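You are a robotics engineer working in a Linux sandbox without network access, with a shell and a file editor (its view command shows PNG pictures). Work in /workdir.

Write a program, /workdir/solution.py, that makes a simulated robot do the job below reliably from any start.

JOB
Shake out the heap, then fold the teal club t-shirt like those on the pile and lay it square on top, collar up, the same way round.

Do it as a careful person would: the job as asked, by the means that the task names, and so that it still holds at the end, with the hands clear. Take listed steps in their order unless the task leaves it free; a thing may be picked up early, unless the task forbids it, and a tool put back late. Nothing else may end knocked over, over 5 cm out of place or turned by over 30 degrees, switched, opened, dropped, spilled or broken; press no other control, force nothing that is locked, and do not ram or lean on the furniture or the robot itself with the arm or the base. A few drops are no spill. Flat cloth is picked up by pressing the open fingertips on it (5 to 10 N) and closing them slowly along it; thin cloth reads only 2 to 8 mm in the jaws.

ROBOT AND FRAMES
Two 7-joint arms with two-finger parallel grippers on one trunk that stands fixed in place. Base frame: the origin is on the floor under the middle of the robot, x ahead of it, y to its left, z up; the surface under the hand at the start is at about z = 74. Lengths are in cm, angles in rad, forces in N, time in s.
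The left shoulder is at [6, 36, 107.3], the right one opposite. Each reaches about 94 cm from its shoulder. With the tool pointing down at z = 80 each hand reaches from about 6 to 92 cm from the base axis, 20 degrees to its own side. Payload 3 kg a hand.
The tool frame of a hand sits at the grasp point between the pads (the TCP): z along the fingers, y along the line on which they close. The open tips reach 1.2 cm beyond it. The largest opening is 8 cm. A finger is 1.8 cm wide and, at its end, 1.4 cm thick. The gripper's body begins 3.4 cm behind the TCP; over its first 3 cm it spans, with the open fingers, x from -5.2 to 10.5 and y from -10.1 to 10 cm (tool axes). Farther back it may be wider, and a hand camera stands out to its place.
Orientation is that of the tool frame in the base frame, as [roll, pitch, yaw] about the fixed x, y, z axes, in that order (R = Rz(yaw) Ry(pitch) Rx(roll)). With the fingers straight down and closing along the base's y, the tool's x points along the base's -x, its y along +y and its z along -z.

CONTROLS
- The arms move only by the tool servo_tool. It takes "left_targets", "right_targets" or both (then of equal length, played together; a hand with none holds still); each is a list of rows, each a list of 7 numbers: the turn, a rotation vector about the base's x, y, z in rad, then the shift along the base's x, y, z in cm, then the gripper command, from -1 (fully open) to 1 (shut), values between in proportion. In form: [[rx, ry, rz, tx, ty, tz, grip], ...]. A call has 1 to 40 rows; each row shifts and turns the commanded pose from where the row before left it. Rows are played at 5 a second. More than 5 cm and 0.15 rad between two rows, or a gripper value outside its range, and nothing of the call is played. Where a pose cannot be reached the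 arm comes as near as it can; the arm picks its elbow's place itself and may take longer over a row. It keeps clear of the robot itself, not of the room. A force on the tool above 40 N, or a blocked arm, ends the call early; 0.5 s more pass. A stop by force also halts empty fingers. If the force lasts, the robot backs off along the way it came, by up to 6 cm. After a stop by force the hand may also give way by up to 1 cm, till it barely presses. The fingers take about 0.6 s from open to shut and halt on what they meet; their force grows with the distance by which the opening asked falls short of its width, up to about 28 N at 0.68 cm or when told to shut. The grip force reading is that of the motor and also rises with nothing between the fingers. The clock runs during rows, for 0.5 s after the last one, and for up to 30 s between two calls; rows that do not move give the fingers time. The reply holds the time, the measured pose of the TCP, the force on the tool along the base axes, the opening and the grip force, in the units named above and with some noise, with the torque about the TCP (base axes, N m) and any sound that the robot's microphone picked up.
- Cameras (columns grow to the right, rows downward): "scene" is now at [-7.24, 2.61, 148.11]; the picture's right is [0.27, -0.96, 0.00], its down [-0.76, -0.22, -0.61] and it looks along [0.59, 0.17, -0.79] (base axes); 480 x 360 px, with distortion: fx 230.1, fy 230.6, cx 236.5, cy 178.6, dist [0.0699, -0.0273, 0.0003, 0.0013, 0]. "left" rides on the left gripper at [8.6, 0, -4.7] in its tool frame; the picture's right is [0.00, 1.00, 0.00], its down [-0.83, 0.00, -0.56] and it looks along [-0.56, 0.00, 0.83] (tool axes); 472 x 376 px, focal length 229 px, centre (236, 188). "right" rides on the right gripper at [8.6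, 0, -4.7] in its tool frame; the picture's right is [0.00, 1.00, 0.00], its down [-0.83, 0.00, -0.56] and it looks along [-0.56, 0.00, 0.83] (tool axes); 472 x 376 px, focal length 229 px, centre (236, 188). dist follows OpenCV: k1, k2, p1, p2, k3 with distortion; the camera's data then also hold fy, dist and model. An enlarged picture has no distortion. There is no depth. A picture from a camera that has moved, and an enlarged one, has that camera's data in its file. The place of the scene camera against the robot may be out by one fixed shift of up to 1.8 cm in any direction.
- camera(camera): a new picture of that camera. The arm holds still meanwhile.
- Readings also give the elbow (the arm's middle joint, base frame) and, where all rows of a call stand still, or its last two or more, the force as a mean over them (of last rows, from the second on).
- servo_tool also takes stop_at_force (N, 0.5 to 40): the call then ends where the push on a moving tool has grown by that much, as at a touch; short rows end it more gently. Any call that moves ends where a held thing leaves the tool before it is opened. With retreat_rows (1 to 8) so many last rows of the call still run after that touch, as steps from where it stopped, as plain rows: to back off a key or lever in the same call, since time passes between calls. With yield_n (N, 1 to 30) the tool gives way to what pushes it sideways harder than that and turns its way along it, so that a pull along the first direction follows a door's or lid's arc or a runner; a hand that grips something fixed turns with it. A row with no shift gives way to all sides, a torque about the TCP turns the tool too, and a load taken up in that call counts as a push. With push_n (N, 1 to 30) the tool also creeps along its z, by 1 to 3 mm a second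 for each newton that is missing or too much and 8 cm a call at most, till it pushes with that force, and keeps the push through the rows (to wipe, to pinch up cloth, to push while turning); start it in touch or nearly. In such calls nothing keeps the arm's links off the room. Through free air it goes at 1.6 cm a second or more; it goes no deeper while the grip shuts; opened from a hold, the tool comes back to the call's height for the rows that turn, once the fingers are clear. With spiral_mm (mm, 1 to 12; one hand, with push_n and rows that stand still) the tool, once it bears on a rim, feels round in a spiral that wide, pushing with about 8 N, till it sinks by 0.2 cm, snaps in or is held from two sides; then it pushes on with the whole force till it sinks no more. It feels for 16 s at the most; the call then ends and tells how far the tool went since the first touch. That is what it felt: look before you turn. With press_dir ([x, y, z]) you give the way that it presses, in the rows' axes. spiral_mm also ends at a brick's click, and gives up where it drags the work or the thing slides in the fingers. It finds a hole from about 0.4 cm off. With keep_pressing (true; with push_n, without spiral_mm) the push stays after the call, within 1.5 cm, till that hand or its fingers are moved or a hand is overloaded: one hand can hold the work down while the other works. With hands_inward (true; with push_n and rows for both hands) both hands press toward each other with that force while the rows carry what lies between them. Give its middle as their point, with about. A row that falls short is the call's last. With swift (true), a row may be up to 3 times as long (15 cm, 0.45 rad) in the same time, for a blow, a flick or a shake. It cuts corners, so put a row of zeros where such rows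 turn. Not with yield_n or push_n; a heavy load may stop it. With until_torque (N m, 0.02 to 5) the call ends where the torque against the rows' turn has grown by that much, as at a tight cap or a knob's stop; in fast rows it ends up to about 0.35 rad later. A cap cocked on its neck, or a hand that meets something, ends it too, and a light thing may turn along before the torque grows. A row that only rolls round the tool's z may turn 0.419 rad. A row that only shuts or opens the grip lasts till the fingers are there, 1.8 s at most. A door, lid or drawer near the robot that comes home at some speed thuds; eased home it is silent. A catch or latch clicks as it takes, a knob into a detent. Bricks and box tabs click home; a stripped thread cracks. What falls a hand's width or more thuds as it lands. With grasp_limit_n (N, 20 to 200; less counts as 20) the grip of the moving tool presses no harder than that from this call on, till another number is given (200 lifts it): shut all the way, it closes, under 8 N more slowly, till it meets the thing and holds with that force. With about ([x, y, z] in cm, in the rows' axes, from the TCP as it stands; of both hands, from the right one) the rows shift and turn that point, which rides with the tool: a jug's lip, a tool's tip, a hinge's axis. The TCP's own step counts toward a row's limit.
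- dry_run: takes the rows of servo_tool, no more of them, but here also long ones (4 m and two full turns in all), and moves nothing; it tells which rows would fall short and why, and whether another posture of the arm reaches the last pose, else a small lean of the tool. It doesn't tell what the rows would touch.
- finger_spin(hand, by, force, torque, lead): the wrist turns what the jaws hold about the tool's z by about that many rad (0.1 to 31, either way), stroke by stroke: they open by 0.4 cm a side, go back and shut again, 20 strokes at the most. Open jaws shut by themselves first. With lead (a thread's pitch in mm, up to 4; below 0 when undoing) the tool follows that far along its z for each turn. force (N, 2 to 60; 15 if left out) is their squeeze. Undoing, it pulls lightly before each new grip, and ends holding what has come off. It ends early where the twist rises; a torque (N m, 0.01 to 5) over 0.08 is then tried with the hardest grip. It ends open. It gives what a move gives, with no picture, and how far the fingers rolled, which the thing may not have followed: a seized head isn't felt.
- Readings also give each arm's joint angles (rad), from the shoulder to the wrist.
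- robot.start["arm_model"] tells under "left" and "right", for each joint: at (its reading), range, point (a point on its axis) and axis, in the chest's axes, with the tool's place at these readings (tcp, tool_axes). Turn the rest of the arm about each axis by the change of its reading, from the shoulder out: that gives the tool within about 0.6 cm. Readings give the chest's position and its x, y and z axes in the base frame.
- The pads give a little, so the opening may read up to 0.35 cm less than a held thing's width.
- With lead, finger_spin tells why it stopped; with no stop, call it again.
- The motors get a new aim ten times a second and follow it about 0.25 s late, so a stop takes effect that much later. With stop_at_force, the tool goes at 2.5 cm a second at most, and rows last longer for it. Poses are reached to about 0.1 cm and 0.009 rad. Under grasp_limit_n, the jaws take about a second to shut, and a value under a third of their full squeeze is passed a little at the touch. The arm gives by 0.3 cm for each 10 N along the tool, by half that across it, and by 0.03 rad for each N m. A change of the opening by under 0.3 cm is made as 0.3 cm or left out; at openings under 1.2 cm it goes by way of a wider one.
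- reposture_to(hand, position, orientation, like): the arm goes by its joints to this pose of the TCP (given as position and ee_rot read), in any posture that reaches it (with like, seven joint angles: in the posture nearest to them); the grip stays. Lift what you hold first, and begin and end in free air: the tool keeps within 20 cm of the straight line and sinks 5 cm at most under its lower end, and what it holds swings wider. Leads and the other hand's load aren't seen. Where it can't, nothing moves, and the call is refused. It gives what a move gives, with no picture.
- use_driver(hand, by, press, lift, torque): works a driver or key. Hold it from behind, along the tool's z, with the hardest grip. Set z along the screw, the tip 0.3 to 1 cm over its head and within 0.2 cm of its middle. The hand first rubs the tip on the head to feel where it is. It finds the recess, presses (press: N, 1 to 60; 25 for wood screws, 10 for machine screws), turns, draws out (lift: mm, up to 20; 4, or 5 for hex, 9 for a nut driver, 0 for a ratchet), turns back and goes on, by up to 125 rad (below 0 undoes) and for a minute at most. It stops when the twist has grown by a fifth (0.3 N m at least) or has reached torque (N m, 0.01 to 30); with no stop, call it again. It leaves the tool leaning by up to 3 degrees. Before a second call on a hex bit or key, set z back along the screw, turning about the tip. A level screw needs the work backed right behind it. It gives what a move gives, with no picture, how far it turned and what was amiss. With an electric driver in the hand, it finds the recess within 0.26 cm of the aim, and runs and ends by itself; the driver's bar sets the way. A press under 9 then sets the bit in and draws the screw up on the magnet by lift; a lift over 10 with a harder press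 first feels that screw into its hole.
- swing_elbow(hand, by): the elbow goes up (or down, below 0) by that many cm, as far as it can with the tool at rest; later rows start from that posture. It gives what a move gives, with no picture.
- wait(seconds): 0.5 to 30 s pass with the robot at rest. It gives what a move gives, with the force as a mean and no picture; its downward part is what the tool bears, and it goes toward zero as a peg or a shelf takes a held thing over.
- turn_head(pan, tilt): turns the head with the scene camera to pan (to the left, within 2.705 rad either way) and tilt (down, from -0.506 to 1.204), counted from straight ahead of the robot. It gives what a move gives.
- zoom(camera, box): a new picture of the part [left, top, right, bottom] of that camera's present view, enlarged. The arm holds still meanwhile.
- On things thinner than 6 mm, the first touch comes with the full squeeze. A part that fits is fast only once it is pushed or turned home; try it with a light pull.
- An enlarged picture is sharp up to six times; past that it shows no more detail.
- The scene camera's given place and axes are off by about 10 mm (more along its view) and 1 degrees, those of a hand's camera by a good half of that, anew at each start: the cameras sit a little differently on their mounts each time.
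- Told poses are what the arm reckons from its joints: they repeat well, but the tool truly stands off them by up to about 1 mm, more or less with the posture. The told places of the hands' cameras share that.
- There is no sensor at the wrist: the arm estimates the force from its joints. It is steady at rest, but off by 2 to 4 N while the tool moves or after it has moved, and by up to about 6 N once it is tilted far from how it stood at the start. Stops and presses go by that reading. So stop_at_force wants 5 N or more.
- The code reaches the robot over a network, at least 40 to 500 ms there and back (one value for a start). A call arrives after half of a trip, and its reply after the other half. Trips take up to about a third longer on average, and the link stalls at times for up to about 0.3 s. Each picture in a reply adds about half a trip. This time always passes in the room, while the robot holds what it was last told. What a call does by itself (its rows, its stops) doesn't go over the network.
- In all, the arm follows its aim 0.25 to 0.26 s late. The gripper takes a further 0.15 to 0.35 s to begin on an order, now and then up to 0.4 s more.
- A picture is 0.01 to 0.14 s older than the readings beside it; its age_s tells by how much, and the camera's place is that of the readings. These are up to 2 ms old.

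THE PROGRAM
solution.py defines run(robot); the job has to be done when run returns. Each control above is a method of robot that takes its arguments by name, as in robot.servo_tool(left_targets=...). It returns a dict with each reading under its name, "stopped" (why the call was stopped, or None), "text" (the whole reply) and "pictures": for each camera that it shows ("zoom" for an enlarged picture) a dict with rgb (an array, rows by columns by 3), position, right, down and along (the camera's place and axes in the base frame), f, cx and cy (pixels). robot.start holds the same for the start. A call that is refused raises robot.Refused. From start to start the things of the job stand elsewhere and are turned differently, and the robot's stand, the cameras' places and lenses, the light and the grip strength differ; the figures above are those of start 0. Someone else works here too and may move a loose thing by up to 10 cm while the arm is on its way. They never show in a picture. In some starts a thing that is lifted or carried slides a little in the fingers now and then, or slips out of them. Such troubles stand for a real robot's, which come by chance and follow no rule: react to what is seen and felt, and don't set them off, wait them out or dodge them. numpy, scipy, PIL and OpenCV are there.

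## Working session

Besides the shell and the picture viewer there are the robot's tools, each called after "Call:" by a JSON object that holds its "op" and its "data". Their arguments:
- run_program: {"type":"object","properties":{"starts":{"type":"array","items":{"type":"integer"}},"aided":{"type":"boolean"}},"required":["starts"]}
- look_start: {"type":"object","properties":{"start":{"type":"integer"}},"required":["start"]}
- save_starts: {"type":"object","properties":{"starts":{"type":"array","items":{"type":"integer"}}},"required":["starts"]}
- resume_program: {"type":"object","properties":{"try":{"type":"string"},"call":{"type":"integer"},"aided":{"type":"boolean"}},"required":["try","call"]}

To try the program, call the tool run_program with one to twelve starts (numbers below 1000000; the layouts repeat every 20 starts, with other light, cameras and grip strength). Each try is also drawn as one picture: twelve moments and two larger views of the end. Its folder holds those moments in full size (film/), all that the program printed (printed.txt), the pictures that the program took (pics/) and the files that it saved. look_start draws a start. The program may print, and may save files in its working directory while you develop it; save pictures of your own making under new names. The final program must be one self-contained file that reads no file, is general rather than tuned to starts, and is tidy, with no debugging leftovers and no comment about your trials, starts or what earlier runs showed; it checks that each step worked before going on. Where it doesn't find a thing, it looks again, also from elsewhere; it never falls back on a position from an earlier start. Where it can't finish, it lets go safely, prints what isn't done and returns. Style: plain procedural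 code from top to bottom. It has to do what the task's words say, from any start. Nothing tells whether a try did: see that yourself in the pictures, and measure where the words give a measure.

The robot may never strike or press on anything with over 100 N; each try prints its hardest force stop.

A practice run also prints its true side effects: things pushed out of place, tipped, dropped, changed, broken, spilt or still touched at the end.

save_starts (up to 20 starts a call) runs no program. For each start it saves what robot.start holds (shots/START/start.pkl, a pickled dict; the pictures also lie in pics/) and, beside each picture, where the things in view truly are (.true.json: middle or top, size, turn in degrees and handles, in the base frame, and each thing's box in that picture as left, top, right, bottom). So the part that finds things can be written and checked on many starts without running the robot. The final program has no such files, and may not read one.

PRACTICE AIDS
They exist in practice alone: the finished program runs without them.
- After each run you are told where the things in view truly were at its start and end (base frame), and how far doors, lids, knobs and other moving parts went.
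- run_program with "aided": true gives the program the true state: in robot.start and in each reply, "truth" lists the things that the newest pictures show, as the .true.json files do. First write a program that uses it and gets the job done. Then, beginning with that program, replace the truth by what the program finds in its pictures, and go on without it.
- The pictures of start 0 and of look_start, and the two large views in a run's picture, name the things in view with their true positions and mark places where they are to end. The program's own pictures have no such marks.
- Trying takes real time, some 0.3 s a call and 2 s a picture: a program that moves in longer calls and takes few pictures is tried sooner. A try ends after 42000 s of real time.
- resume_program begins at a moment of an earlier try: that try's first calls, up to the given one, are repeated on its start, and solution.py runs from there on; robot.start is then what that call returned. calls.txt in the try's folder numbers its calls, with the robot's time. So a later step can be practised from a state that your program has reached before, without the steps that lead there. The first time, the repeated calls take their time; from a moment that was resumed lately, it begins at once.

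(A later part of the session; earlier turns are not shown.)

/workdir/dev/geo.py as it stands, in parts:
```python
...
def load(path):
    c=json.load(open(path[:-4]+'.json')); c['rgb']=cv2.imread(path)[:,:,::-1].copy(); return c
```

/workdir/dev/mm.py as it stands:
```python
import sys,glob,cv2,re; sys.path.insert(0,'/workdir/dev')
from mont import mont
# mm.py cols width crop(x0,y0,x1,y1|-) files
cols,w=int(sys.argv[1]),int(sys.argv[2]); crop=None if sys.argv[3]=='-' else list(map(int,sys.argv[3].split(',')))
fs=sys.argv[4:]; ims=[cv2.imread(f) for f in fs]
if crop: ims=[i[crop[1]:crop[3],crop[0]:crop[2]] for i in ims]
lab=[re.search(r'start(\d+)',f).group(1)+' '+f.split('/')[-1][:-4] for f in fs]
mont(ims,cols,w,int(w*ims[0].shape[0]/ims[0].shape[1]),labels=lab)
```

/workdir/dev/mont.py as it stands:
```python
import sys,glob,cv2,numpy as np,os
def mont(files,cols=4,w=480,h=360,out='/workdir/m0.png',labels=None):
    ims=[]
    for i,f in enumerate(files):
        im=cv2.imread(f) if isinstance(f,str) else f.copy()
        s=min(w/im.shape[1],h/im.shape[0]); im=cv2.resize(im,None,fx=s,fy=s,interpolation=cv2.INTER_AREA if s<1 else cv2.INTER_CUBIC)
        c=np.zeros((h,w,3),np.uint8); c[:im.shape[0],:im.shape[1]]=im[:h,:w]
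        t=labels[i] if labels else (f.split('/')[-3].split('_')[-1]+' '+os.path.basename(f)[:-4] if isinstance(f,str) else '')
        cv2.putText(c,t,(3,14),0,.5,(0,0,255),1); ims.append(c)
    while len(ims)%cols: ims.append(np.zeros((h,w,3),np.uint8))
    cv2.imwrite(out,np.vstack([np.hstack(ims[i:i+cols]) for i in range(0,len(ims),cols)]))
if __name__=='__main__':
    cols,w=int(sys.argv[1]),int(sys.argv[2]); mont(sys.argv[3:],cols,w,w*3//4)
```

```bash
cd /workdir; python3 dev/story.py runs/023_start{2,8,14,15,10,4,1,12}; python3 dev/mm.py 4 480 40,130,440,350 runs/023_start*/d*strip.png; ls runs/023_start*/d*strip.png
```

```text
== runs/023_start2
   hangR 38 h1:16 ke_tip:0.51 hangL 77 s1:1 ke_tip:0.71 span76.1 <s1:1 h1:3> far40/28 diag[46] 0.2/13.0
   94s oulder:0.33 span57.4 <s0:16 h1:3> FLAT[58] 0.5 0.14 p0 layers:0.44,0.37 FLAT[69] 0.46 0.08 p102 layers:0.42,0.4 strip layers:0.79,0.73 PLACED DONE
== runs/023_start8
   hangR 44 h0:30 ke_tip:0.46 hangL 77 s1:1 ke_tip:0.46 span77.7 <s1:2 h1:3> far43/27 diag[46] 0.24/10.3
   101s oulder:0.33 span59.1 <s0:16 h1:3> FLAT[58] 0.49 0.18 p0 layers:0.4,0.33 FLAT[69] 0.21 0.09 p111 layers:0.4,0.33 strip layers:0.82,0.76 PLACED DONE
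== runs/023_start14
   hangR 38 h1:16 ke_tip:0.39 hangL 75 s1:1 ke_tip:0.39 span77.8 <s1:2 h1:3> far45/28 diag[46] 0.26/10.9
   106s oulder:0.42 span58.1 <s0:17 h1:4> FLAT[58] 0.43 0.13 p0 layers:0.36,0.34 FLAT[69] 0.38 0.14 p101 layers:0.34,0.75 strip STOP[91] in row 7 (left hand): the held thing left the tool; the comma layers:1.4,1.22 PLACED DONE
== runs/023_start15
   hangR 40 h1:20 ke_tip:0.46 hangL 65 s0:2 ke_tip:0.51 span76.3 span76.3 <s0:2 h0:3> far45/24 diag[47] 0.22/7.7
   98s oulder:0.39 span62.0 <s1:16 h0:3> FLAT[59] 0.57 0.12 p108 layers:0.37,0.39 FLAT[69] 0.22 0.09 p0 layers:0.46,0.41 FLAT[80] 0.29 0.09 p114 layers:0.35,0.39 strip layers:0.76,0.69 PLACED DONE
== runs/023_start10
   hangR 41 h1:26 ke_tip:0.45 hangL 77 s1:11 ke_tip:0.35 span79.5 <s1:14 h1:2> far35/22 diag[46] 0.96/10.1
   101s corner:0.34 hangL 73 s0:3 ke_tip:0.35 span75.6 <s0:3 h0:2> far47/28 diag[73] 0.21/6.1
   166s oulder:0.35 span62.3 <s1:15 h0:2> FLAT[85] 0.44 0.15 p108 layers:0.38,0.35 strip layers:0.77,0.74 PLACED DONE
== runs/023_start4
   hangR 40 h1:20 ke_tip:0.73 hangL 64 nk:2 ke_tip:0.4 span72.2 <nk:2 h0:1> far33/21 diag[46] 1.42/19.9
   96s corner:0.89 hangL 76 s0:3 ke_tip:0.49 span72.4 span75.9 <s0:3 h0:3> far34/27 diag[74] 1.1/14.4
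   153s corner:0.38 hangL 76 s1:2 ke_tip:0.4 span77.8 <s1:2 h1:2> far47/26 diag[101] 0.22/7.0
   209s oulder:0.32 span61.1 <s0:16 h1:2> FLAT[113] 0.39 0.06 p0 layers:0.4,0.43 FLAT[123] 0.24 0.07 p114 layers:0.34,0.4 strip layers:0.72,0.58 PLACED DONE
== runs/023_start1
   hangR 42 h1:20 ke_tip:0.41 hangL 68 s0:1 ke_tip:0.42 span79.1 <s0:2 h0:3> far40/22 diag[46] 0.2/8.8
   89s oulder:0.37 span60.6 <s1:14 h0:3> FLAT[58] 0.52 0.8 p105 layers:0.31,0.0 layers:0.32,0.0 layers:0.36,0.0 [70]LOST the side could not be pinched t 169.6
   b_heap:0.66 hangR 53 h1:20 ke_tip:0.41 hangL 73 s0:15 ke_tip:0.41 span79.3 <s0:18 h0:2> far28/30 diag[126] 1.17/28.6
   292s corner:0.36 hangL 77 s0:4 ke_tip:0.41 span76.2 <s0:4 h0:3> far39/25 diag[154] 0.24/8.6
   350s oulder:0.32 span58.0 span61.2 <s1:15 h0:3> FLAT[167] 0.53 0.56 p107 layers:0.36,0.24 FLAT[178] 0.52 0.1 p0 layers:0.37,0.37 FLAT[188] 0.43 0.08 p108 layers:0.34,0.39 strip layers:0.71,0.63 PLACED DONE
== runs/023_start12
   hangR 43 h0:29 ke_tip:0.42 hangL 77 s1:2 ke_tip:0.48 span77.8 <s1:2 h1:3> far42/31 diag[46] 0.21/10.6
   96s oulder:0.34 span58.8 <s0:15 h1:3> FLAT[58] 0.52 0.12 p0 layers:0.34,0.32 FLAT[69] 0.3 0.11 p103 layers:0.4,0.38 strip layers:0.71,0.71 PLACED [100]LOST the shirt does not lie square on the pile t 253.6
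   m_pile:0.38 hangR 62 s0:1 ke_tip:0.42 hangL 77 h0:0 ke_tip:0.44 span83.5 <h0:0 s0:1> far45/25 diag[145] 1.49/24.5
   358s corner:0.34 hangL 71 s1:3 ke_tip:0.23 span78.2 <s1:3 h1:1> far43/24 diag[173] 0.25/5.3
   419s oulder:0.32 span63.8 <s0:16 h1:1> FLAT[185] 0.38 0.07 p0 layers:0.36,0.4 FLAT[195] 0.27 0.1 p105 layers:0.32,0.38 strip layers:0.71,0.69 PLACED DONE
runs/023_start1/d206_strip.png
runs/023_start10/d103_strip.png
runs/023_start12/d087_strip.png
runs/023_start12/d213_strip.png
runs/023_start14/d087_strip.png
runs/023_start15/d098_strip.png
runs/023_start16/d119_strip.png
runs/023_start2/d087_strip.png
runs/023_start3/d183_strip.png
runs/023_start4/d141_strip.png
runs/023_start8/d087_strip.png
runs/023_start9/d139_strip.png
```

View /workdir/m0.png

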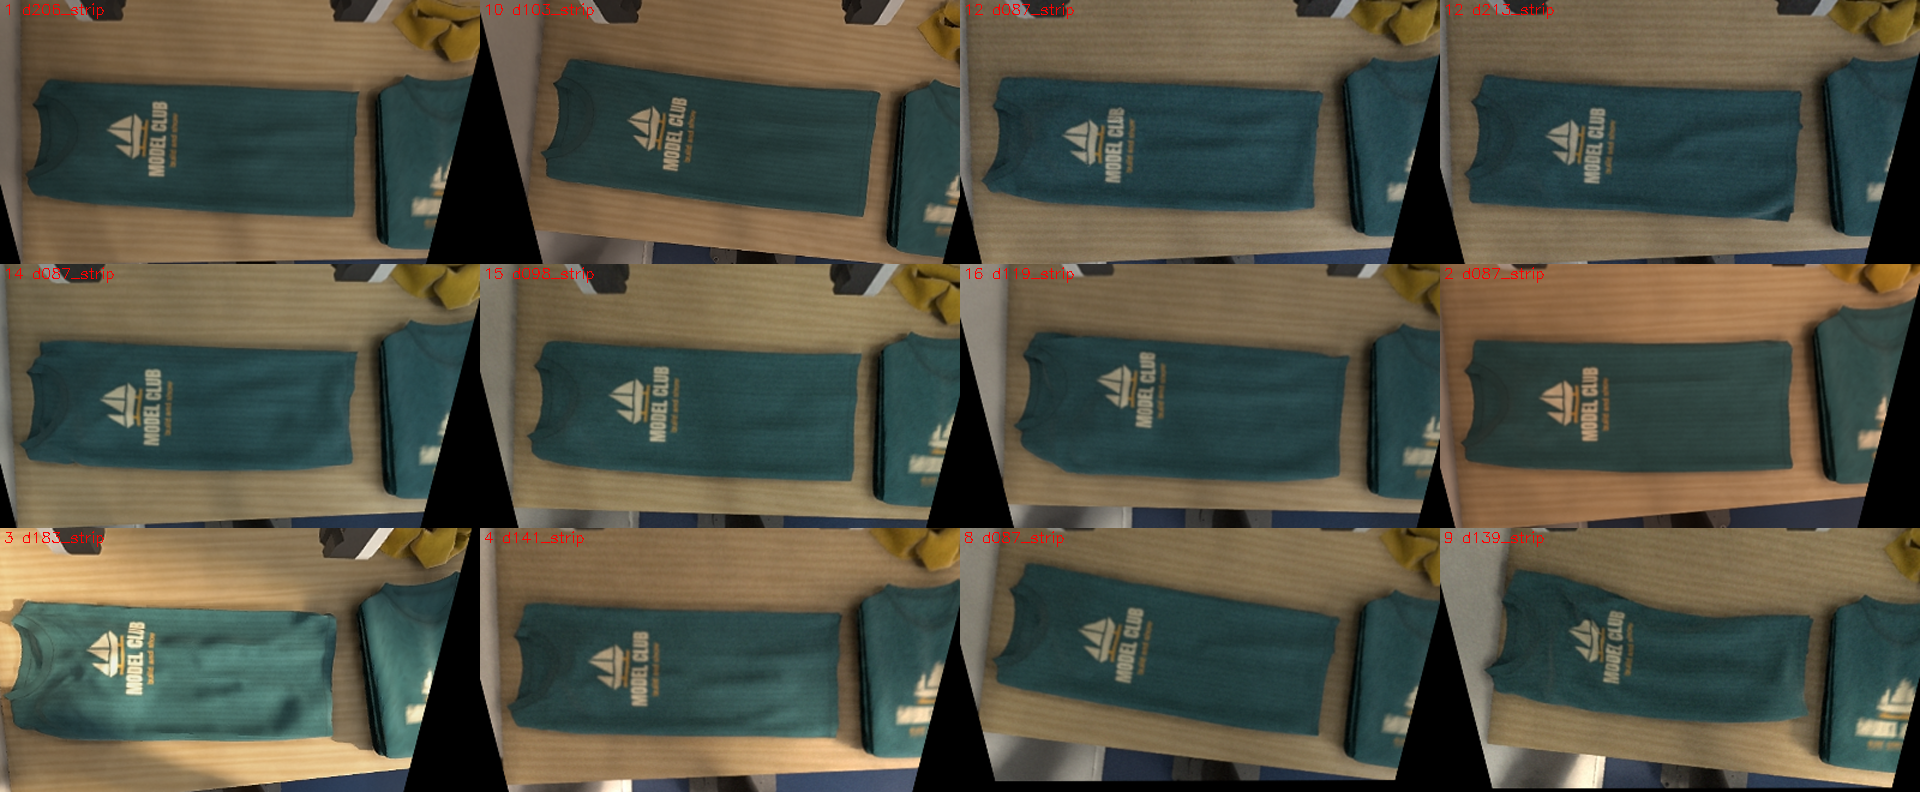

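```bash
cd /workdir; python3 dev/mm.py 5 384 20,20,440,380 runs/023_start16/d*flat.png runs/023_start3/d1[2-6]*flat.png runs/023_start17/d*flat.png runs/023_start9/d*flat.png
```

```text
(no output)
```

View /workdir/m0.png

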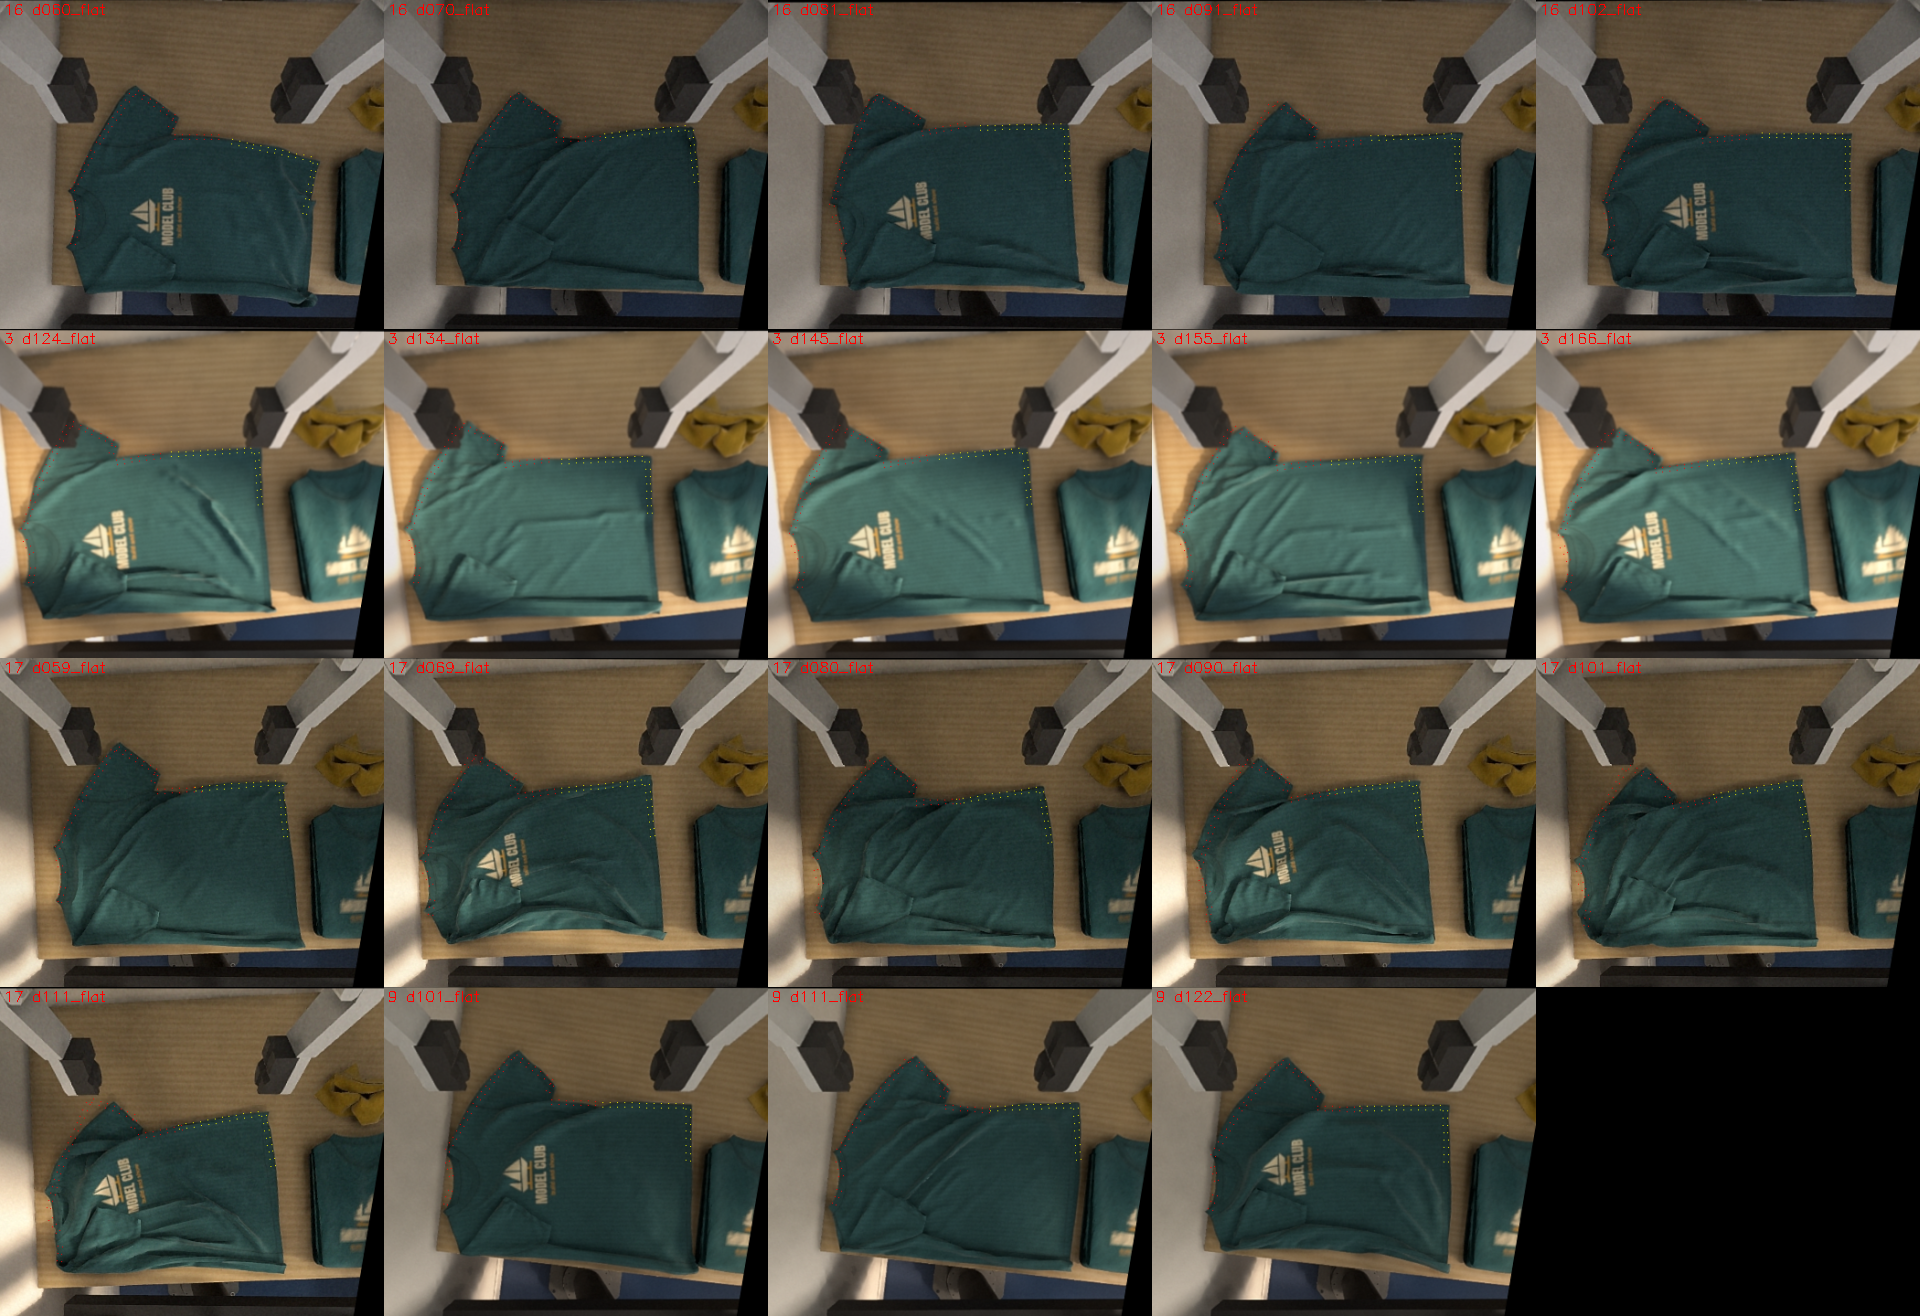

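```bash
cd /workdir; grep -v TRUE runs/023_start9/log.txt | sed -n '/^\[131\]/,/^\[147\]/p' | cut -c1-230; grep -v TRUE runs/023_start9/log.txt | sed -n '/^\[95\]/,/^\[100\]/p' | cut -c1-230; grep "table\|# pile" runs/023_start{9,16,3}/log.txt | grep "#" | cut -c1-250; grep -l swing_elbow runs/*/calls.txt | head
```

```text
[131] servo_tool fold_sides/lay_folded/let_go rows 1 real 25 t 287.1 
     l [67.2 38.1 77. ] w 2.56 F [0.3, -0.1, 1.1] elb [ 36.  36. 121.] q [ 0.01  0.89 -0.05  1.46  0.03  1.25  1.41]
     r [ 58.7 -15.7  77. ] w 2.64 F [-2.3, -3.9, -0.4] elb [ 33. -28. 124.] q [ 0.25  0.79  0.13  1.68 -0.09  1.19 -1.04]
[132] servo_tool fold_sides/lay_folded rows 3 real 18 t 288.4 
     l [72.2 37.5 77.5] w 2.56 F [1.4, -1.2, 1.8] elb [ 38.  36. 115.] q [ 0.01  1.07 -0.04  1.11  0.03  1.43  1.42]
     r [ 63.6 -16.3  77.5] w 2.64 F [-2.5, -1.8, 0.4] elb [ 35. -28. 121.] q [ 0.24  0.9   0.12  1.45 -0.1   1.3  -1.07]
[133] servo_tool lay_folded/withdraw rows 10 real 4 t 291.2 
     l [ 72.3  35.  102. ] w 8.0 F [0.4, -1.8, 0.9] elb [ 26.  35. 133.] q [ 0.07  0.4  -0.07  1.66  0.03  1.09  1.46]
     r [ 48.  -29.9 118. ] w 8.0 F [-0.7, -3.2, 0.0] elb [  8. -35. 140.] q [ 0.05 -0.21  0.06  1.98  0.05  1.71  0.11]
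[134] reposture_to fold_sides/lay_folded/withdraw/reposture rows 0 real 3 t 293.6 
     l [ 50.  18. 120.] w 8.0 F [2.4, -0.6, 2.1] elb [ 14.  33. 139.] q [0.14 0.01 0.18 1.69 0.14 1.86 0.33]
     r [ 48.  -29.9 118. ] w 8.0 F [-0.3, -0.9, -0.6] elb [  8. -35. 140.] q [ 0.05 -0.2   0.06  1.97  0.05  1.72  0.11]
[135] servo_tool fold_shirt/look_down rows 1 real 2 t 294.5 
     l [ 50.  18. 120.] w 8.0 F [1.3, -0.3, 1.6] elb [ 14.  33. 139.] q [0.14 0.01 0.18 1.69 0.14 1.86 0.34]
     r [ 46.  -34.3 113.9] w 8.0 F [-3.3, 0.1, 0.7] elb [  6. -36. 140.] q [ 0.02 -0.26  0.01  2.14  0.02  1.62  0.03]
[136] camera fold_shirt/look_down/photo rows 0 real 0 t None 
  # top shirt 1.0 [ 0.8 -0.3] 0
[137] servo_tool fold_shirt/take_half_line rows 4 real 3 t 296.6 
     l [ 33.   36.  111.9] w 8.0 F [0.1, -1.4, 1.7] elb [-15.  37. 132.] q [ 0.03 -0.96 -0.02  2.73 -0.01  1.36  0.01]
     r [ 49.8  -4.8 114. ] w 8.0 F [-1.4, -2.6, 0.9] elb [ 17. -30. 138.] q [0.26 0.13 0.3  1.7  0.14 1.62 0.56]
[138] servo_tool take_half_line/look_down rows 2 real 2 t 297.7 
     l [ 32.9  36.  112. ] w 8.0 F [-0.5, -0.3, 2.1] elb [-15.  37. 132.] q [ 0.03 -0.96 -0.02  2.73 -0.02  1.37  0.01]
     r [ 52.3   8.1 115. ] w 8.0 F [-2.9, -2.6, 1.0] elb [ 25. -24. 131.] q [0.44 0.5  0.36 1.17 0.07 1.75 0.78]
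[139] camera fold_shirt/take_half_line/look_down/photo rows 0 real 1 t None 
  # strip len 67.3 near [7.4 6.6 6.  6.  6.1 6.7 8. ] excess [-1.9 -2.3 -3.4 -5.6 -6.  -5.1 -5.3] off 1.6
  # LOST the sides are not folded evenly t 297.7
Attempt 1 failed: the sides are not folded evenly.
[140] servo_tool set_down/let_go rows 1 real 2 t 298.9 
     l [ 33.  36. 112.] w 8.0 F [-0.8, -0.3, 1.7] elb [-15.  37. 132.] q [ 0.03 -0.96 -0.02  2.73 -0.01  1.37  0.01]
     r [ 52.3   8.1 115. ] w 8.0 F [-2.0, -1.5, 1.4] elb [ 25. -24. 131.] q [0.43 0.5  0.36 1.18 0.07 1.74 0.78]
[141] servo_tool set_down rows 3 real 1 t 300.1 
     l [ 45.1  35.  112. ] w 8.0 F [-0.9, -0.3, 1.2] elb [ -2.  36. 139.] q [ 0.04 -0.51 -0.01  2.45 -0.01  1.21  0.03]
     r [ 52.3   8.1 115. ] w 8.0 F [0.6, -2.1, 2.1] elb [ 25. -24. 131.] q [0.43 0.5  0.36 1.18 0.07 1.74 0.78]
  # refused it found no way there; nothing moved
[142] servo_tool set_down/reposture rows 3 real 5 t 303.2 stopped in row 1 (left hand): the arm was blocked (forearm on something outside); the commanded pose is now the measured one
     l [ 45.   35.6 111.6] w 8.0 F [-0.3, 0.2, 1.8] elb [ -2.  43. 138.] q [ 0.43 -0.55 -0.35  2.46 -0.22  1.22  0.21]
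     r [ 52.2   8.3 114.8] w 8.0 F [-1.2, -2.0, 1.3] elb [ 25. -24. 131.] q [0.44 0.5  0.36 1.18 0.07 1.74 0.78]
  # SHORT {'l': ([45.0, 36.0, 112.0], [50.0, 18.0, 120.0])} stopped in row 1 (left hand): the arm was blocked (forearm on something outside); the commanded pose is now the measured one ['set_down', 'reposture']
[143] servo_tool set_down rows 6 real 3 t 305.1 
     l [ 55.   35.7 108. ] w 8.0 F [0.7, -1.0, 2.1] elb [  9.  41. 139.] q [ 0.74 -0.23 -0.7   2.24 -0.17  1.09 -1.43]
     r [ 52.2   8.2 114.8] w 8.0 F [-1.1, -1.3, 1.0] elb [ 24. -24. 131.] q [0.44 0.5  0.36 1.18 0.07 1.74 0.78]
[144] servo_tool set_down/let_go rows 1 real 1 t 305.9 
     l [ 55.   35.7 108. ] w 8.0 F [0.6, -1.2, 1.5] elb [  9.  41. 140.] q [ 0.74 -0.23 -0.69  2.25 -0.17  1.08 -1.43]
     r [ 52.2   8.2 114.8] w 8.0 F [-1.0, -1.5, 0.9] elb [ 25. -24. 131.] q [0.44 0.5  0.36 1.18 0.07 1.74 0.78]
[145] servo_tool set_down rows 3 real 2 t 307.2 
     l [ 55.   35.7 108. ] w 8.0 F [1.2, -1.6, 0.2] elb [  9.  41. 140.] q [ 0.74 -0.23 -0.69  2.25 -0.17  1.08 -1.43]
     r [ 52.2   8.3 114.9] w 8.0 F [-1.1, -2.6, 1.9] elb [ 19. -26. 136.] q [ 0.47  0.27  0.34  1.53 -0.09  1.36  0.82]
[146] servo_tool set_down rows 6 real 2 t 309.1 
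     l [ 55.   35.7 108. ] w 8.0 F [0.7, 0.2, 0.7] elb [  9.  41. 139.] q [ 0.78 -0.24 -0.73  2.24 -0.19  1.09 -1.41]
     r [ 55. -28. 108.] w 8.0 F [-0.6, -0.6, 1.2] elb [  9. -35. 140.] q [ 0.13 -0.16  0.03  2.23  0.02  1.06 -1.42]
[147] servo_tool pick_up/overview rows 7 real 3 t 311.1 
[95] servo_tool stretch/carry rows 1 real 27 t 189.2 
     l [ 70.6  38.6 138.1] w 0.37 F [0.6, -0.9, 2.0] elb [ 14.  36. 139.] q [ 0.16 -0.01 -0.2   1.51  0.03  1.03  1.41]
     r [ 64.1 -22.5 138. ] w 0.28 F [-2.5, -1.6, 1.4] elb [ 10. -35. 140.] q [ 0.28 -0.14  0.04  1.64 -0.37  1.12 -1.07]
[96] servo_tool take_side/stretch/shake rows 8 real 62 t 192.7 
     l [ 70.6  38.7 138. ] w 0.37 F [0.6, -1.0, 1.0] elb [ 14.  36. 139.] q [ 0.12 -0.01 -0.17  1.52  0.03  1.03  1.41]
     r [ 64.  -22.5 138. ] w 0.28 F [-1.0, -2.2, 2.8] elb [  9. -35. 140.] q [ 0.26 -0.14  0.05  1.65 -0.38  1.11 -1.06]
  #    holds [63, 71, 56, 16, 20] [4, 42, 78, 55, 70]
[97] servo_tool lay_flat/carry rows 15 real 75 t 196.7 stopped in row 15 (right hand): the force on the tool passed its limit at 147 N (the readings are from after the stop); the commanded pose is now the measured one
     l [36.  42.2 79.2] w 0.37 F [0.6, -0.1, 0.6] elb [ 19.  37. 137.] q [ 0.06  0.16 -0.22  2.76 -0.04  0.58  1.33]
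     r [ 29.6 -18.8  79.5] w 0.28 F [-0.2, -2.7, 4.4] elb [ 17. -30. 137.] q [ 0.39  0.14  0.2   2.78  0.04  0.63 -0.9 ]
[98] servo_tool lay_flat/withdraw/let_go rows 1 real 49 t 199.0 
     l [36.  42.2 79.3] w 3.97 F [1.2, -0.3, 1.7] elb [ 19.  37. 137.] q [ 0.06  0.16 -0.22  2.76 -0.04  0.59  1.33]
     r [ 29.6 -18.7  79.7] w 3.93 F [-2.5, 0.0, 8.6] elb [ 17. -30. 138.] q [ 0.39  0.13  0.21  2.78  0.04  0.63 -0.9 ]
[99] servo_tool lay_flat/withdraw rows 11 real 30 t 202.0 
     l [ 45.  35. 102.] w 7.97 F [0.3, -1.1, 1.1] elb [  1.  38. 140.] q [ 0.13 -0.42 -0.1   2.64 -0.06  0.92  1.53]
     r [ 48.  -30.1 117.6] w 7.97 F [-0.3, -2.1, 1.0] elb [  8. -35. 140.] q [ 0.03 -0.2   0.08  1.98  0.06  1.71  0.1 ]
[100] reposture_to fold_shirt/lay_flat/withdraw/reposture rows 0 real 4 t 204.5 
runs/023_start9/log.txt:  # table -7.0 [32.8 52.1] work -6.2 [35.7 50.5]
runs/023_start9/log.txt:  # pile {'centre': [43.9, -34.3], 'yaw': -3.2, 'z': 76.8, 'length': 35.0, 'width': 28.0, 'below_print': 10.3} free 68.5
runs/023_start16/log.txt:  # table -1.0 [26.2 51.8] work -0.9 [29.1 50.7]
runs/023_start16/log.txt:  # pile {'centre': [46.4, -39.1], 'yaw': -0.0, 'z': 77.0, 'length': 35.0, 'width': 27.8, 'below_print': 10.4} free 75.4
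runs/023_start3/log.txt:  # table 6.0 [18.1 59.5] work 0.6 [28.  61.2]
runs/023_start3/log.txt:  # pile {'centre': [48.9, -29.7], 'yaw': 9.1, 'z': 77.4, 'length': 35.1, 'width': 28.0, 'below_print': 10.3} free 74.6
runs/013_start8/calls.txt
```

```bash
cd /workdir; grep -v TRUE runs/023_start16/log.txt | sed -n '/^\[111\]/,/^\[136\]/p' | grep -v "^     r" | cut -c1-200; python3 - <<'E'
import pickle
s=pickle.load(open('shots/0/start.pkl','rb'))
import pprint; pprint.pprint(s['arm_model']['left'])
E
```

```text
[111] servo_tool fold_sides/lay_folded/let_go rows 1 real 31 t 281.9 
     l [61.4 41.  77. ] w 2.63 F [1.6, -0.8, -2.2] elb [ 33.  38. 125.] q [-0.04  0.74 -0.04  1.75 -0.01  1.13  1.48]
[112] servo_tool fold_sides/lay_folded rows 3 real 22 t 283.2 
     l [66.7 40.9 77.6] w 2.63 F [1.1, -1.3, -1.0] elb [ 35.  37. 121.] q [-0.04  0.87 -0.04  1.5  -0.    1.25  1.49]
[113] servo_tool lay_folded/withdraw rows 11 real 4 t 286.2 
     l [ 66.6  35.  102. ] w 8.0 F [2.3, -0.4, -0.8] elb [ 21.  36. 136.] q [ 0.04  0.22 -0.03  1.92  0.01  1.01  1.57]
[114] reposture_to fold_sides/lay_folded/withdraw/reposture rows 0 real 4 t 288.8 
     l [ 50.  18. 120.] w 8.0 F [2.3, -1.9, -1.7] elb [ 14.  33. 139.] q [0.14 0.01 0.18 1.69 0.14 1.86 0.34]
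[115] servo_tool fold_shirt/look_down rows 2 real 2 t 289.9 
     l [ 50.  18. 120.] w 8.0 F [2.1, -1.5, -2.0] elb [ 14.  33. 139.] q [0.14 0.01 0.18 1.69 0.14 1.86 0.34]
[116] camera fold_shirt/look_down/photo rows 0 real 1 t None 
  # top shirt 1.0 [0. 0.] 0
[117] servo_tool fold_shirt/take_half_line rows 4 real 4 t 292.1 
     l [ 33.  36. 112.] w 8.0 F [1.9, -0.1, -1.0] elb [-15.  37. 132.] q [ 0.02 -0.96 -0.02  2.73 -0.01  1.37  0.01]
[118] servo_tool take_half_line/look_down rows 2 real 3 t 294.0 
     l [ 33.  36. 112.] w 8.0 F [2.0, 0.2, -1.3] elb [-15.  37. 132.] q [ 0.02 -0.96 -0.02  2.73 -0.01  1.37  0.01]
[119] camera fold_shirt/take_half_line/look_down/photo rows 0 real 1 t None 
  # strip len 68.1 near [6.5 4.9 4.8 4.4 4.1 4.  4.4] excess [-0.3  0.8  0.3  0.3  0.1 -0.3 -1.4] off 3.9
  # LOST the sides are not folded evenly t 294.0
Attempt 1 failed: the sides are not folded evenly.
[120] servo_tool set_down/let_go rows 1 real 1 t 295.1 
     l [ 33.  36. 112.] w 8.0 F [2.0, 0.3, -1.3] elb [-15.  37. 132.] q [ 0.02 -0.96 -0.02  2.73 -0.01  1.37  0.01]
[121] servo_tool set_down rows 3 real 2 t 296.4 
     l [ 45.  35. 112.] w 8.0 F [-0.3, 0.8, -1.8] elb [ -2.  36. 139.] q [ 0.03 -0.52 -0.01  2.46 -0.    1.21  0.02]
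  # refused it found no way there; nothing moved
[122] servo_tool set_down/reposture rows 3 real 2 t 298.8 stopped in row 1 (left hand): the arm was blocked (forearm on something outside); the commanded pose is now the measured one
     l [ 45.   35.2 112. ] w 8.0 F [0.1, 1.0, -1.8] elb [ -2.  40. 139.] q [ 0.27 -0.54 -0.22  2.46 -0.12  1.21  0.13]
  # SHORT {'l': ([45.0, 35.0, 112.0], [50.0, 18.0, 120.0])} stopped in row 1 (left hand): the arm was blocked (forearm on something outside); the commanded pose is now the measured one ['set_down', 'r
[123] servo_tool set_down rows 6 real 2 t 300.7 
     l [ 55.   36.  108.1] w 8.0 F [1.2, 0.6, -1.2] elb [  9.  39. 140.] q [ 0.53 -0.2  -0.51  2.24 -0.11  1.08 -1.49]
[124] servo_tool set_down/let_go rows 1 real 2 t 302.3 
     l [ 55.  36. 108.] w 8.0 F [1.7, 0.6, -1.6] elb [  9.  39. 140.] q [ 0.53 -0.21 -0.51  2.25 -0.11  1.08 -1.49]
[125] servo_tool set_down rows 3 real 2 t 304.4 
     l [ 55.  36. 108.] w 8.0 F [1.8, 0.7, -1.9] elb [  9.  39. 140.] q [ 0.53 -0.21 -0.51  2.25 -0.11  1.08 -1.49]
[126] servo_tool set_down rows 5 real 3 t 306.1 
     l [ 55.  36. 108.] w 8.0 F [1.4, 1.4, -0.8] elb [  9.  39. 140.] q [ 0.53 -0.21 -0.5   2.25 -0.11  1.08 -1.49]
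[127] servo_tool pick_up/overview rows 7 real 3 t 308.2 
     l [ 50.  18. 120.] w 8.0 F [1.6, 0.3, -1.7] elb [ 14.  33. 139.] q [ 0.56  0.01 -0.24  1.69  0.14  1.86  0.34]
[128] camera fold_shirt/pick_up/overview/photo rows 0 real 1 t None 
  # spread 1867.75
[129] camera pick_up/take_sleeve/overview/photo rows 0 real 1 t None 
[130] servo_tool pinch_corner/pinch rows 10 real 3 t 310.8 
     l [ 54.4 -18.5  85.8] w 4.5 F [1.4, 1.5, -1.0] elb [ 25.  14. 123.] q [ 0.86  0.82 -0.03  1.39  0.03  0.96 -0.11]
  # SHORT {'l': ([54.0, -19.0, 86.0], [55.0, -19.0, 76.0])}  ['pinch_corner', 'pinch']
[131] servo_tool take_sleeve/withdraw rows 3 real 1 t 311.6 
     l [ 54.4 -18.5  86.4] w 4.5 F [1.1, 1.7, -2.3] elb [ 25.  15. 123.] q [ 0.86  0.81 -0.02  1.4   0.04  0.95 -0.11]
  # SHORT {'l': ([54.0, -18.0, 86.0], [54.0, -19.0, 102.0])}  ['take_sleeve', 'withdraw']
[132] reposture_to pick_up/take_sleeve/withdraw/reposture rows 0 real 2 t 313.8 
     l [ 50.  18. 120.] w 4.5 F [1.1, 0.1, -1.6] elb [ 14.  33. 139.] q [0.2  0.01 0.12 1.69 0.14 1.86 0.33]
[133] camera pick_up/take_sleeve/overview/photo rows 0 real 0 t None 
[134] servo_tool pinch_corner/pinch rows 10 real 4 t 317.4 stopped in row 2 (left hand): the arm was blocked (forearm on something outside); the commanded pose is now the measured one
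     l [ 50.4  17.  119. ] w 4.5 F [1.0, 0.0, -2.7] elb [ 18.  42. 137.] q [-1.08  0.36  1.64  1.7  -0.13  1.81  0.6 ]
  # SHORT {'l': ([50.0, 17.0, 119.0], [55.0, -19.0, 76.0])} stopped in row 2 (left hand): the arm was blocked (forearm on something outside); the commanded pose is now the measured one ['pinch_corner'
[135] servo_tool take_sleeve/withdraw rows 4 real 1 t 318.9 stopped in row 4 (left hand): the arm was blocked; the commanded pose is now the measured one
     l [ 50.4  16.8 126.9] w 8.0 F [1.2, -0.3, -1.4] elb [ 17.  42. 137.] q [-1.18  0.39  1.84  1.58 -0.22  1.87  0.65]
[136] reposture_to pick_up/take_sleeve/withdraw/reposture rows 0 real 4 t 322.5 
{'at': [0.05219, -0.49951, 0.03822, 2.55185, 0.02112, 1.08996, 0.07557],
 'axis': [[0.0, 0.0, -1.0],
          [0.0522, 0.9986, 0.0],
          [0.4784, -0.025, -0.8778],
          [0.0856, 0.9962, 0.0183],
          [-0.8836, 0.0674, 0.4634],
          [0.0758, 0.9971, -0.0004],
          [0.0009, 0.0004, 1.0]],
 'point': [[6.0, 36.0, 0.0],
           [6.0, 36.0, 0.0],
           [-9.12, 36.79, 27.74],
           [-1.91, 36.1, 31.69],
           [35.82, 33.05, 21.2],
           [35.82, 33.05, 21.2],
           [44.59, 32.38, 10.5]],
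 'range': [[-2.86234, 2.86234],
           [-1.72788, 1.72788],
           [-2.86234, 2.86234],
           [0.10472, 3.03687],
           [-2.86234, 2.86234],
           [-0.57596, 3.12414],
           [-3.64774, 2.07694]],
 'slides': [False, False, False, False, False, False, False],
 'tcp': [44.58, 32.37, 0.5],
 'tool_axes': [[-1.0, 0.0004, 0.0009],
               [0.0004, 1.0, -0.0004],
               [-0.0009, -0.0004, -1.0]]}
```

```bash
cd /workdir; cat dev/off.py dev/mm.py dev/ed.py; grep -h "top shirt" runs/02*/log.txt | awk '{print $4,$5,$6,$7,$8}' | tr '\n' ';'; echo; sed -n '/^\[121\]/,/^\[132\]/p' runs/023_start9/log.txt | cut -c1-200; ls runs/023_start9/pics | sed -n 40,60p
```

```text
"""offline access to a run's state and pictures"""
import sys; sys.path.insert(0,'/workdir/dev')
import numpy as np, cv2, traceback, glob, re, geo
from mont import mont
G={'traceback':traceback,'T_LIMIT':1e9,'note':lambda *a:None,'show':lambda *a:None,'truly':lambda h:None,'V':0}
exec(compile(open('/workdir/dev/sol.py').read(),'sol','exec'),G)
def shots(d):
    import pickle
    t,p,c=pickle.load(open(d+'/state.pkl','rb')); G['table'].update(t); G['pile'].update(p); G['camera_shift'][:]=c
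    fs=[f for f in sorted(glob.glob(d+'/pics/*.png')) if '/000_' not in f]; L=open(d+'/log.txt').read().split('\n'); k=0
    for i,l in enumerate(L):
        m=re.match(r'\[(\d+)\] (camera|zoom) (\S+)',l)
        if m:
            t=re.search(r'TRUE (\[\[.*\]\]) neck (\[.*?\])',L[i+1])
            yield int(m.group(1)),m.group(3),fs[k],(np.array(eval(t.group(1))+[eval(t.group(2))]) if t else None); k+=1
def draw(rgb,*pts):
    im=np.ascontiguousarray(np.clip(rgb,0,255).astype(np.uint8))
    for p,c in zip(pts,[(255,0,0),(255,255,0),(0,0,255),(255,0,255)]*3):
        for q in np.reshape(p,(-1,2)): cv2.circle(im,tuple(int(v) for v in G['to_pixels'](q)),3 if np.size(p)<12 else 1,c,-1)
    return im[...,::-1]
import sys,glob,cv2,re; sys.path.insert(0,'/workdir/dev')
from mont import mont
# mm.py cols width crop(x0,y0,x1,y1|-) files
cols,w=int(sys.argv[1]),int(sys.argv[2]); crop=None if sys.argv[3]=='-' else list(map(int,sys.argv[3].split(',')))
fs=sys.argv[4:]; ims=[cv2.imread(f) for f in fs]
if crop: ims=[i[crop[1]:crop[3],crop[0]:crop[2]] for i in ims]
lab=[re.search(r'start(\d+)',f).group(1)+' '+f.split('/')[-1][:-4] for f in fs]
mont(ims,cols,w,int(w*ims[0].shape[0]/ims[0].shape[1]),labels=lab)
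import re
P='/workdir/dev/sol.py'
def sub(old,new):
    s=open(P).read(); assert s.count(old)==1,(s.count(old),old); open(P,'w').write(s.replace(old,new))
def fn(name,new):
    s=open(P).read(); a=s.index(f'def {name}('); m=re.search(r'\n\n\n(?=\S)',s[a:]); b=a+m.start() if m else len(s.rstrip())
    open(P,'w').write(s[:a]+new.strip('\n')+s[b:] if new else s[:a]+s[b+3:])
1.0 [-0.2 1. ] 0;1.0 [0. 0.] 0 ;0.98 [0. 0.] 0 ;1.0 [1. 0.3] 0 ;1.0 [0. 0.] 0 ;0.97 [0.2 0. ] 0;0.99 [-0.8 0.7] 1 ;1.0 [0. 0.] 0 ;0.95 [-2.2 -0. ] 1;0.99 [0.7 0. ] 0;1.0 [0.7 0.3] 0 ;1.0 [0. 0.] 0 ;0.94 [-1.8 -1.4] -2 ;0.99 [ 1.2 -0.3] 0;1.0 [0. 0.] 0 ;0.91 [-3.2 -0.9] 2 ;1.0 [0.7 1.2] 0 ;0.99 [ 0.3 -0.5] 2;0.89 [-0.5 -0.5] -5 ;1.0 [-0.2 1. ] 0;1.0 [0. 0.] 0 ;0.95 [-1.5 -0. ] 1;1.0 [1. 0.2] 0 ;0.99 [-0.5 -0.2] 0 ;1.0 [0. 0.] 0 ;1.0 [0. 0.] 0 ;0.94 [-2.8 -1.7] 0 ;0.99 [-0.5 1. ] 0;1.0 [0. 0.] 0 ;0.94 [-1.5 -1. ] -1;1.0 [ 0.5 -0.5] 0;1.0 [0. 0.] 0 ;0.94 [-3.3 0. ] 0;0.99 [0.5 0.5] 0 ;1.0 [0. 0.] 0 ;0.94 [-3.3 -1.2] 0 ;0.99 [-0. -1.] 0 ;1.0 [-0. -0.2] -1 ;0.96 [-2. 0.1] -2 ;0.95 [ 0.7 -0.8] -3;0.99 [0.7 0. ] 0;1.0 [0. 0.] 0 ;0.92 [ 0.5 -1.5] 0;1.0 [0.7 0.3] 0 ;1.0 [0. 0.] 0 ;0.94 [ 0. -0.5] 1;0.99 [2.2 0.3] 0 ;1.0 [0. 0.] 0 ;0.94 [-0. -0.2] -2 ;1.0 [0. 0.] 0 ;0.95 [ 0.7 -0. ];1.0 [0.7 0.2] 0 ;1.0 [0. 0.] 0 ;0.94 [-0.3 -0.2] -1 ;1.0 [-0.3 0.5] 0 ;1.0 [0. 0.] 0 ;0.93 [ 0.3 -1.8] 0;1.0 [-0. 0.2] 0 ;1.0 [0. 0.] 0 ;0.99 [0. 1.3] 0 ;1.0 [-0.3 1.2] 1 ;1.0 [0. 0.] 0 ;0.95 [-0.2 -0.5] 3 ;1.0 [1. 0.3] 0 ;1.0 [0. 0.] 0 ;1.0 [-0.5 -0.3] 0 ;1.0 [0. 0.] 0 ;0.96 [0. 0.] 3 ;0.99 [1.2 1.3] 1 ;1.0 [0. 0.] 0 ;0.96 [-0.3 -0. ] 0;0.99 [-0.3 -1. ] 0;1.0 [ 0.8 -0.3] 0;
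[121] reposture_to turn_print_up/lay_flat/withdraw/reposture rows 0 real 2 t 264.7 
     l [ 50.  18. 120.] w 8.0 F [0.7, -0.6, 0.0] elb [ 14.  33. 139.] q [0.2  0.01 0.12 1.68 0.14 1.86 0.34]
     r [ 48. -30. 118.] w 8.0 F [-1.5, -2.7, 0.9] elb [  8. -36. 140.] q [ 0.12 -0.2   0.    1.96  0.04  1.72  0.12]
     TRUE [[30.9, -15.3, 74.5], [65.2, -15.9, 74.2], [83.5, 30.2, 74.1], [47.5, 38.0, 75.5]] neck [50.6, 47.8, 74.2] open 0.77 top 78.2
[122] camera fold_shirt/turn_print_up/overview/photo rows 0 real 0 t None 
     TRUE [[30.9, -15.3, 74.5], [65.2, -15.9, 74.2], [83.5, 30.2, 74.1], [47.5, 38.0, 75.5]] neck [50.6, 47.8, 74.2] open 0.77 top 78.2
  # flat 0.59 0.07 [50.3 49.6 -1.8] [48.4 53.   1.3] print 101.8125
[123] servo_tool pinch_layers/pinch rows 11 real 7 t 268.0 
     l [64.2 39.7 75.9] w 5.0 F [0.5, 0.0, 2.0] elb [ 32.  36. 128.] q [-0.    0.64 -0.06  2.06  0.08  0.44  1.42]
     r [ 63.  -13.8  75.9] w 5.0 F [-1.4, -1.1, 2.2] elb [ 32. -27. 126.] q [ 0.3   0.72  0.1   1.87 -0.38  0.65 -0.91]
     TRUE [[30.9, -15.3, 74.5], [65.2, -15.9, 74.2], [83.5, 30.2, 74.1], [47.5, 38.0, 75.5]] neck [50.6, 47.8, 74.2] open 0.77 top 78.2
[124] servo_tool take_line/pinch_layers/pinch rows 4 real 18 t 269.4 
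     l [64.2 39.8 75.5] w 5.0 F [-0.1, 0.0, 6.0] elb [ 32.  36. 127.] q [-0.    0.65 -0.05  2.05  0.08  0.44  1.42]
     r [ 63.  -13.8  75.6] w 4.99 F [-2.1, -0.8, 7.4] elb [ 32. -27. 125.] q [ 0.3   0.73  0.1   1.87 -0.38  0.64 -0.91]
     TRUE [[30.9, -15.3, 74.5], [65.3, -15.9, 74.2], [83.5, 30.2, 74.1], [47.5, 38.0, 75.5]] neck [50.6, 47.8, 74.2] open 0.77 top 78.2
[125] servo_tool take_line/pinch_layers/pinch rows 8 real 61 t 274.1 
     l [64.3 39.7 75.5] w 0.36 F [0.9, -0.2, 6.9] elb [ 32.  36. 127.] q [-0.    0.65 -0.06  2.05  0.08  0.44  1.41]
     r [ 63.  -13.8  75.6] w 0.35 F [-0.5, -2.4, 6.1] elb [ 32. -27. 126.] q [ 0.3   0.73  0.1   1.87 -0.38  0.64 -0.91]
     TRUE [[32.8, -16.3, 74.5], [64.3, -16.0, 74.2], [82.4, 31.6, 74.1], [48.6, 37.7, 75.4]] neck [52.2, 47.6, 74.2] open 0.75 top 78.3
  # pinch pinch_layers {'l': ([64.3, 39.7, 75.5], 0.36), 'r': ([63.0, -13.8, 75.6], 0.35)} [(75.53, 6.0), (75.63, 7.4)] 4.7 
[126] servo_tool fold_sides/take_line rows 10 real 36 t 276.9 
     l [ 64.5  38.4 133.7] w 0.36 F [0.1, -1.6, 0.2] elb [ 11.  37. 140.] q [ 0.05 -0.09 -0.09  1.6   0.    1.29  1.43]
     r [ 58.6 -15.8 133.6] w 0.35 F [-1.3, -0.8, -0.1] elb [ 11. -33. 140.] q [ 0.25 -0.09  0.21  1.58 -0.29  1.43 -0.99]
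     TRUE [[56.3, -16.6, 101.7], [59.4, -17.8, 130.9], [66.2, 35.8, 112.5], [58.7, 32.1, 86.4]] neck [65.2, 45.2, 119.0] open 0.15 top 134.2
[127] servo_tool lay_folded/carry rows 18 real 52 t 281.1 
     l [ 33.5  41.8 102.3] w 0.35 F [0.1, 0.3, 1.1] elb [ -2.  37. 139.] q [-0.04 -0.5  -0.11  2.65 -0.11  1.42  1.37]
     r [ 27.8 -12.4  99.7] w 0.34 F [-1.3, -2.0, 1.4] elb [  2. -35. 140.] q [ 0.44 -0.34  0.3   2.57  0.23  1.35 -0.88]
     TRUE [[35.3, -13.1, 74.2], [27.3, -14.5, 97.1], [35.9, 39.7, 81.4], [52.8, 30.3, 74.1]] neck [32.5, 48.2, 87.8] open 0.37 top 102.8
[128] servo_tool lay_folded/carry rows 13 real 53 t 284.4 
     l [64.4 38.3 78. ] w 0.36 F [-0.6, -0.8, 2.7] elb [ 34.  36. 124.] q [ 0.01  0.78 -0.05  1.66  0.02  1.15  1.42]
     r [ 55.8 -15.5  78. ] w 0.34 F [-2.0, -1.9, -0.2] elb [ 31. -28. 127.] q [ 0.26  0.69  0.14  1.83 -0.09  1.1  -1.02]
     TRUE [[37.2, -13.1, 74.2], [54.5, -17.4, 75.5], [44.6, 38.6, 75.0], [54.6, 29.8, 74.1]] neck [52.5, 47.1, 74.2] open 0.44 top 78.6
[129] servo_tool lay_folded/carry rows 3 real 30 t 285.6 
     l [67.2 38.  77. ] w 0.36 F [-0.2, -0.1, 1.3] elb [ 36.  36. 121.] q [ 0.01  0.89 -0.05  1.46  0.03  1.25  1.41]
     r [ 58.6 -15.7  77. ] w 0.34 F [-2.7, -3.0, 0.6] elb [ 33. -28. 124.] q [ 0.25  0.78  0.13  1.69 -0.09  1.18 -1.04]
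     TRUE [[39.7, -13.3, 74.2], [57.4, -17.7, 74.5], [47.1, 38.3, 75.0], [57.0, 29.5, 74.1]] neck [55.0, 46.9, 74.2] open 0.45 top 77.9
[130] camera fold_shirt/fold_sides/lay_folded/photo rows 0 real 4 t None 
     TRUE [[39.8, -13.3, 74.2], [57.4, -17.7, 74.5], [47.1, 38.3, 75.0], [57.0, 29.5, 74.1]] neck [55.0, 46.9, 74.2] open 0.45 top 77.9
[131] servo_tool fold_sides/lay_folded/let_go rows 1 real 25 t 287.1 
     l [67.2 38.1 77. ] w 2.56 F [0.3, -0.1, 1.1] elb [ 36.  36. 121.] q [ 0.01  0.89 -0.05  1.46  0.03  1.25  1.41]
     r [ 58.7 -15.7  77. ] w 2.64 F [-2.3, -3.9, -0.4] elb [ 33. -28. 124.] q [ 0.25  0.79  0.13  1.68 -0.09  1.19 -1.04]
     TRUE [[39.7, -13.3, 74.1], [57.3, -17.6, 74.6], [47.0, 38.3, 75.0], [57.0, 29.5, 74.1]] neck [54.9, 47.0, 74.2] open 0.45 top 77.8
[132] servo_tool fold_sides/lay_folded rows 3 real 18 t 288.4 
040_scene.png
042_right.json
042_right.png
053_scene.json
053_scene.png
058_right.json
058_right.png
071_scene.json
071_scene.png
076_left.json
076_left.png
082_left.json
082_left.png
090_scene.json
090_scene.png
091_scene.json
091_scene.png
092_scene.json
092_scene.png
093_scene.json
093_scene.png
```

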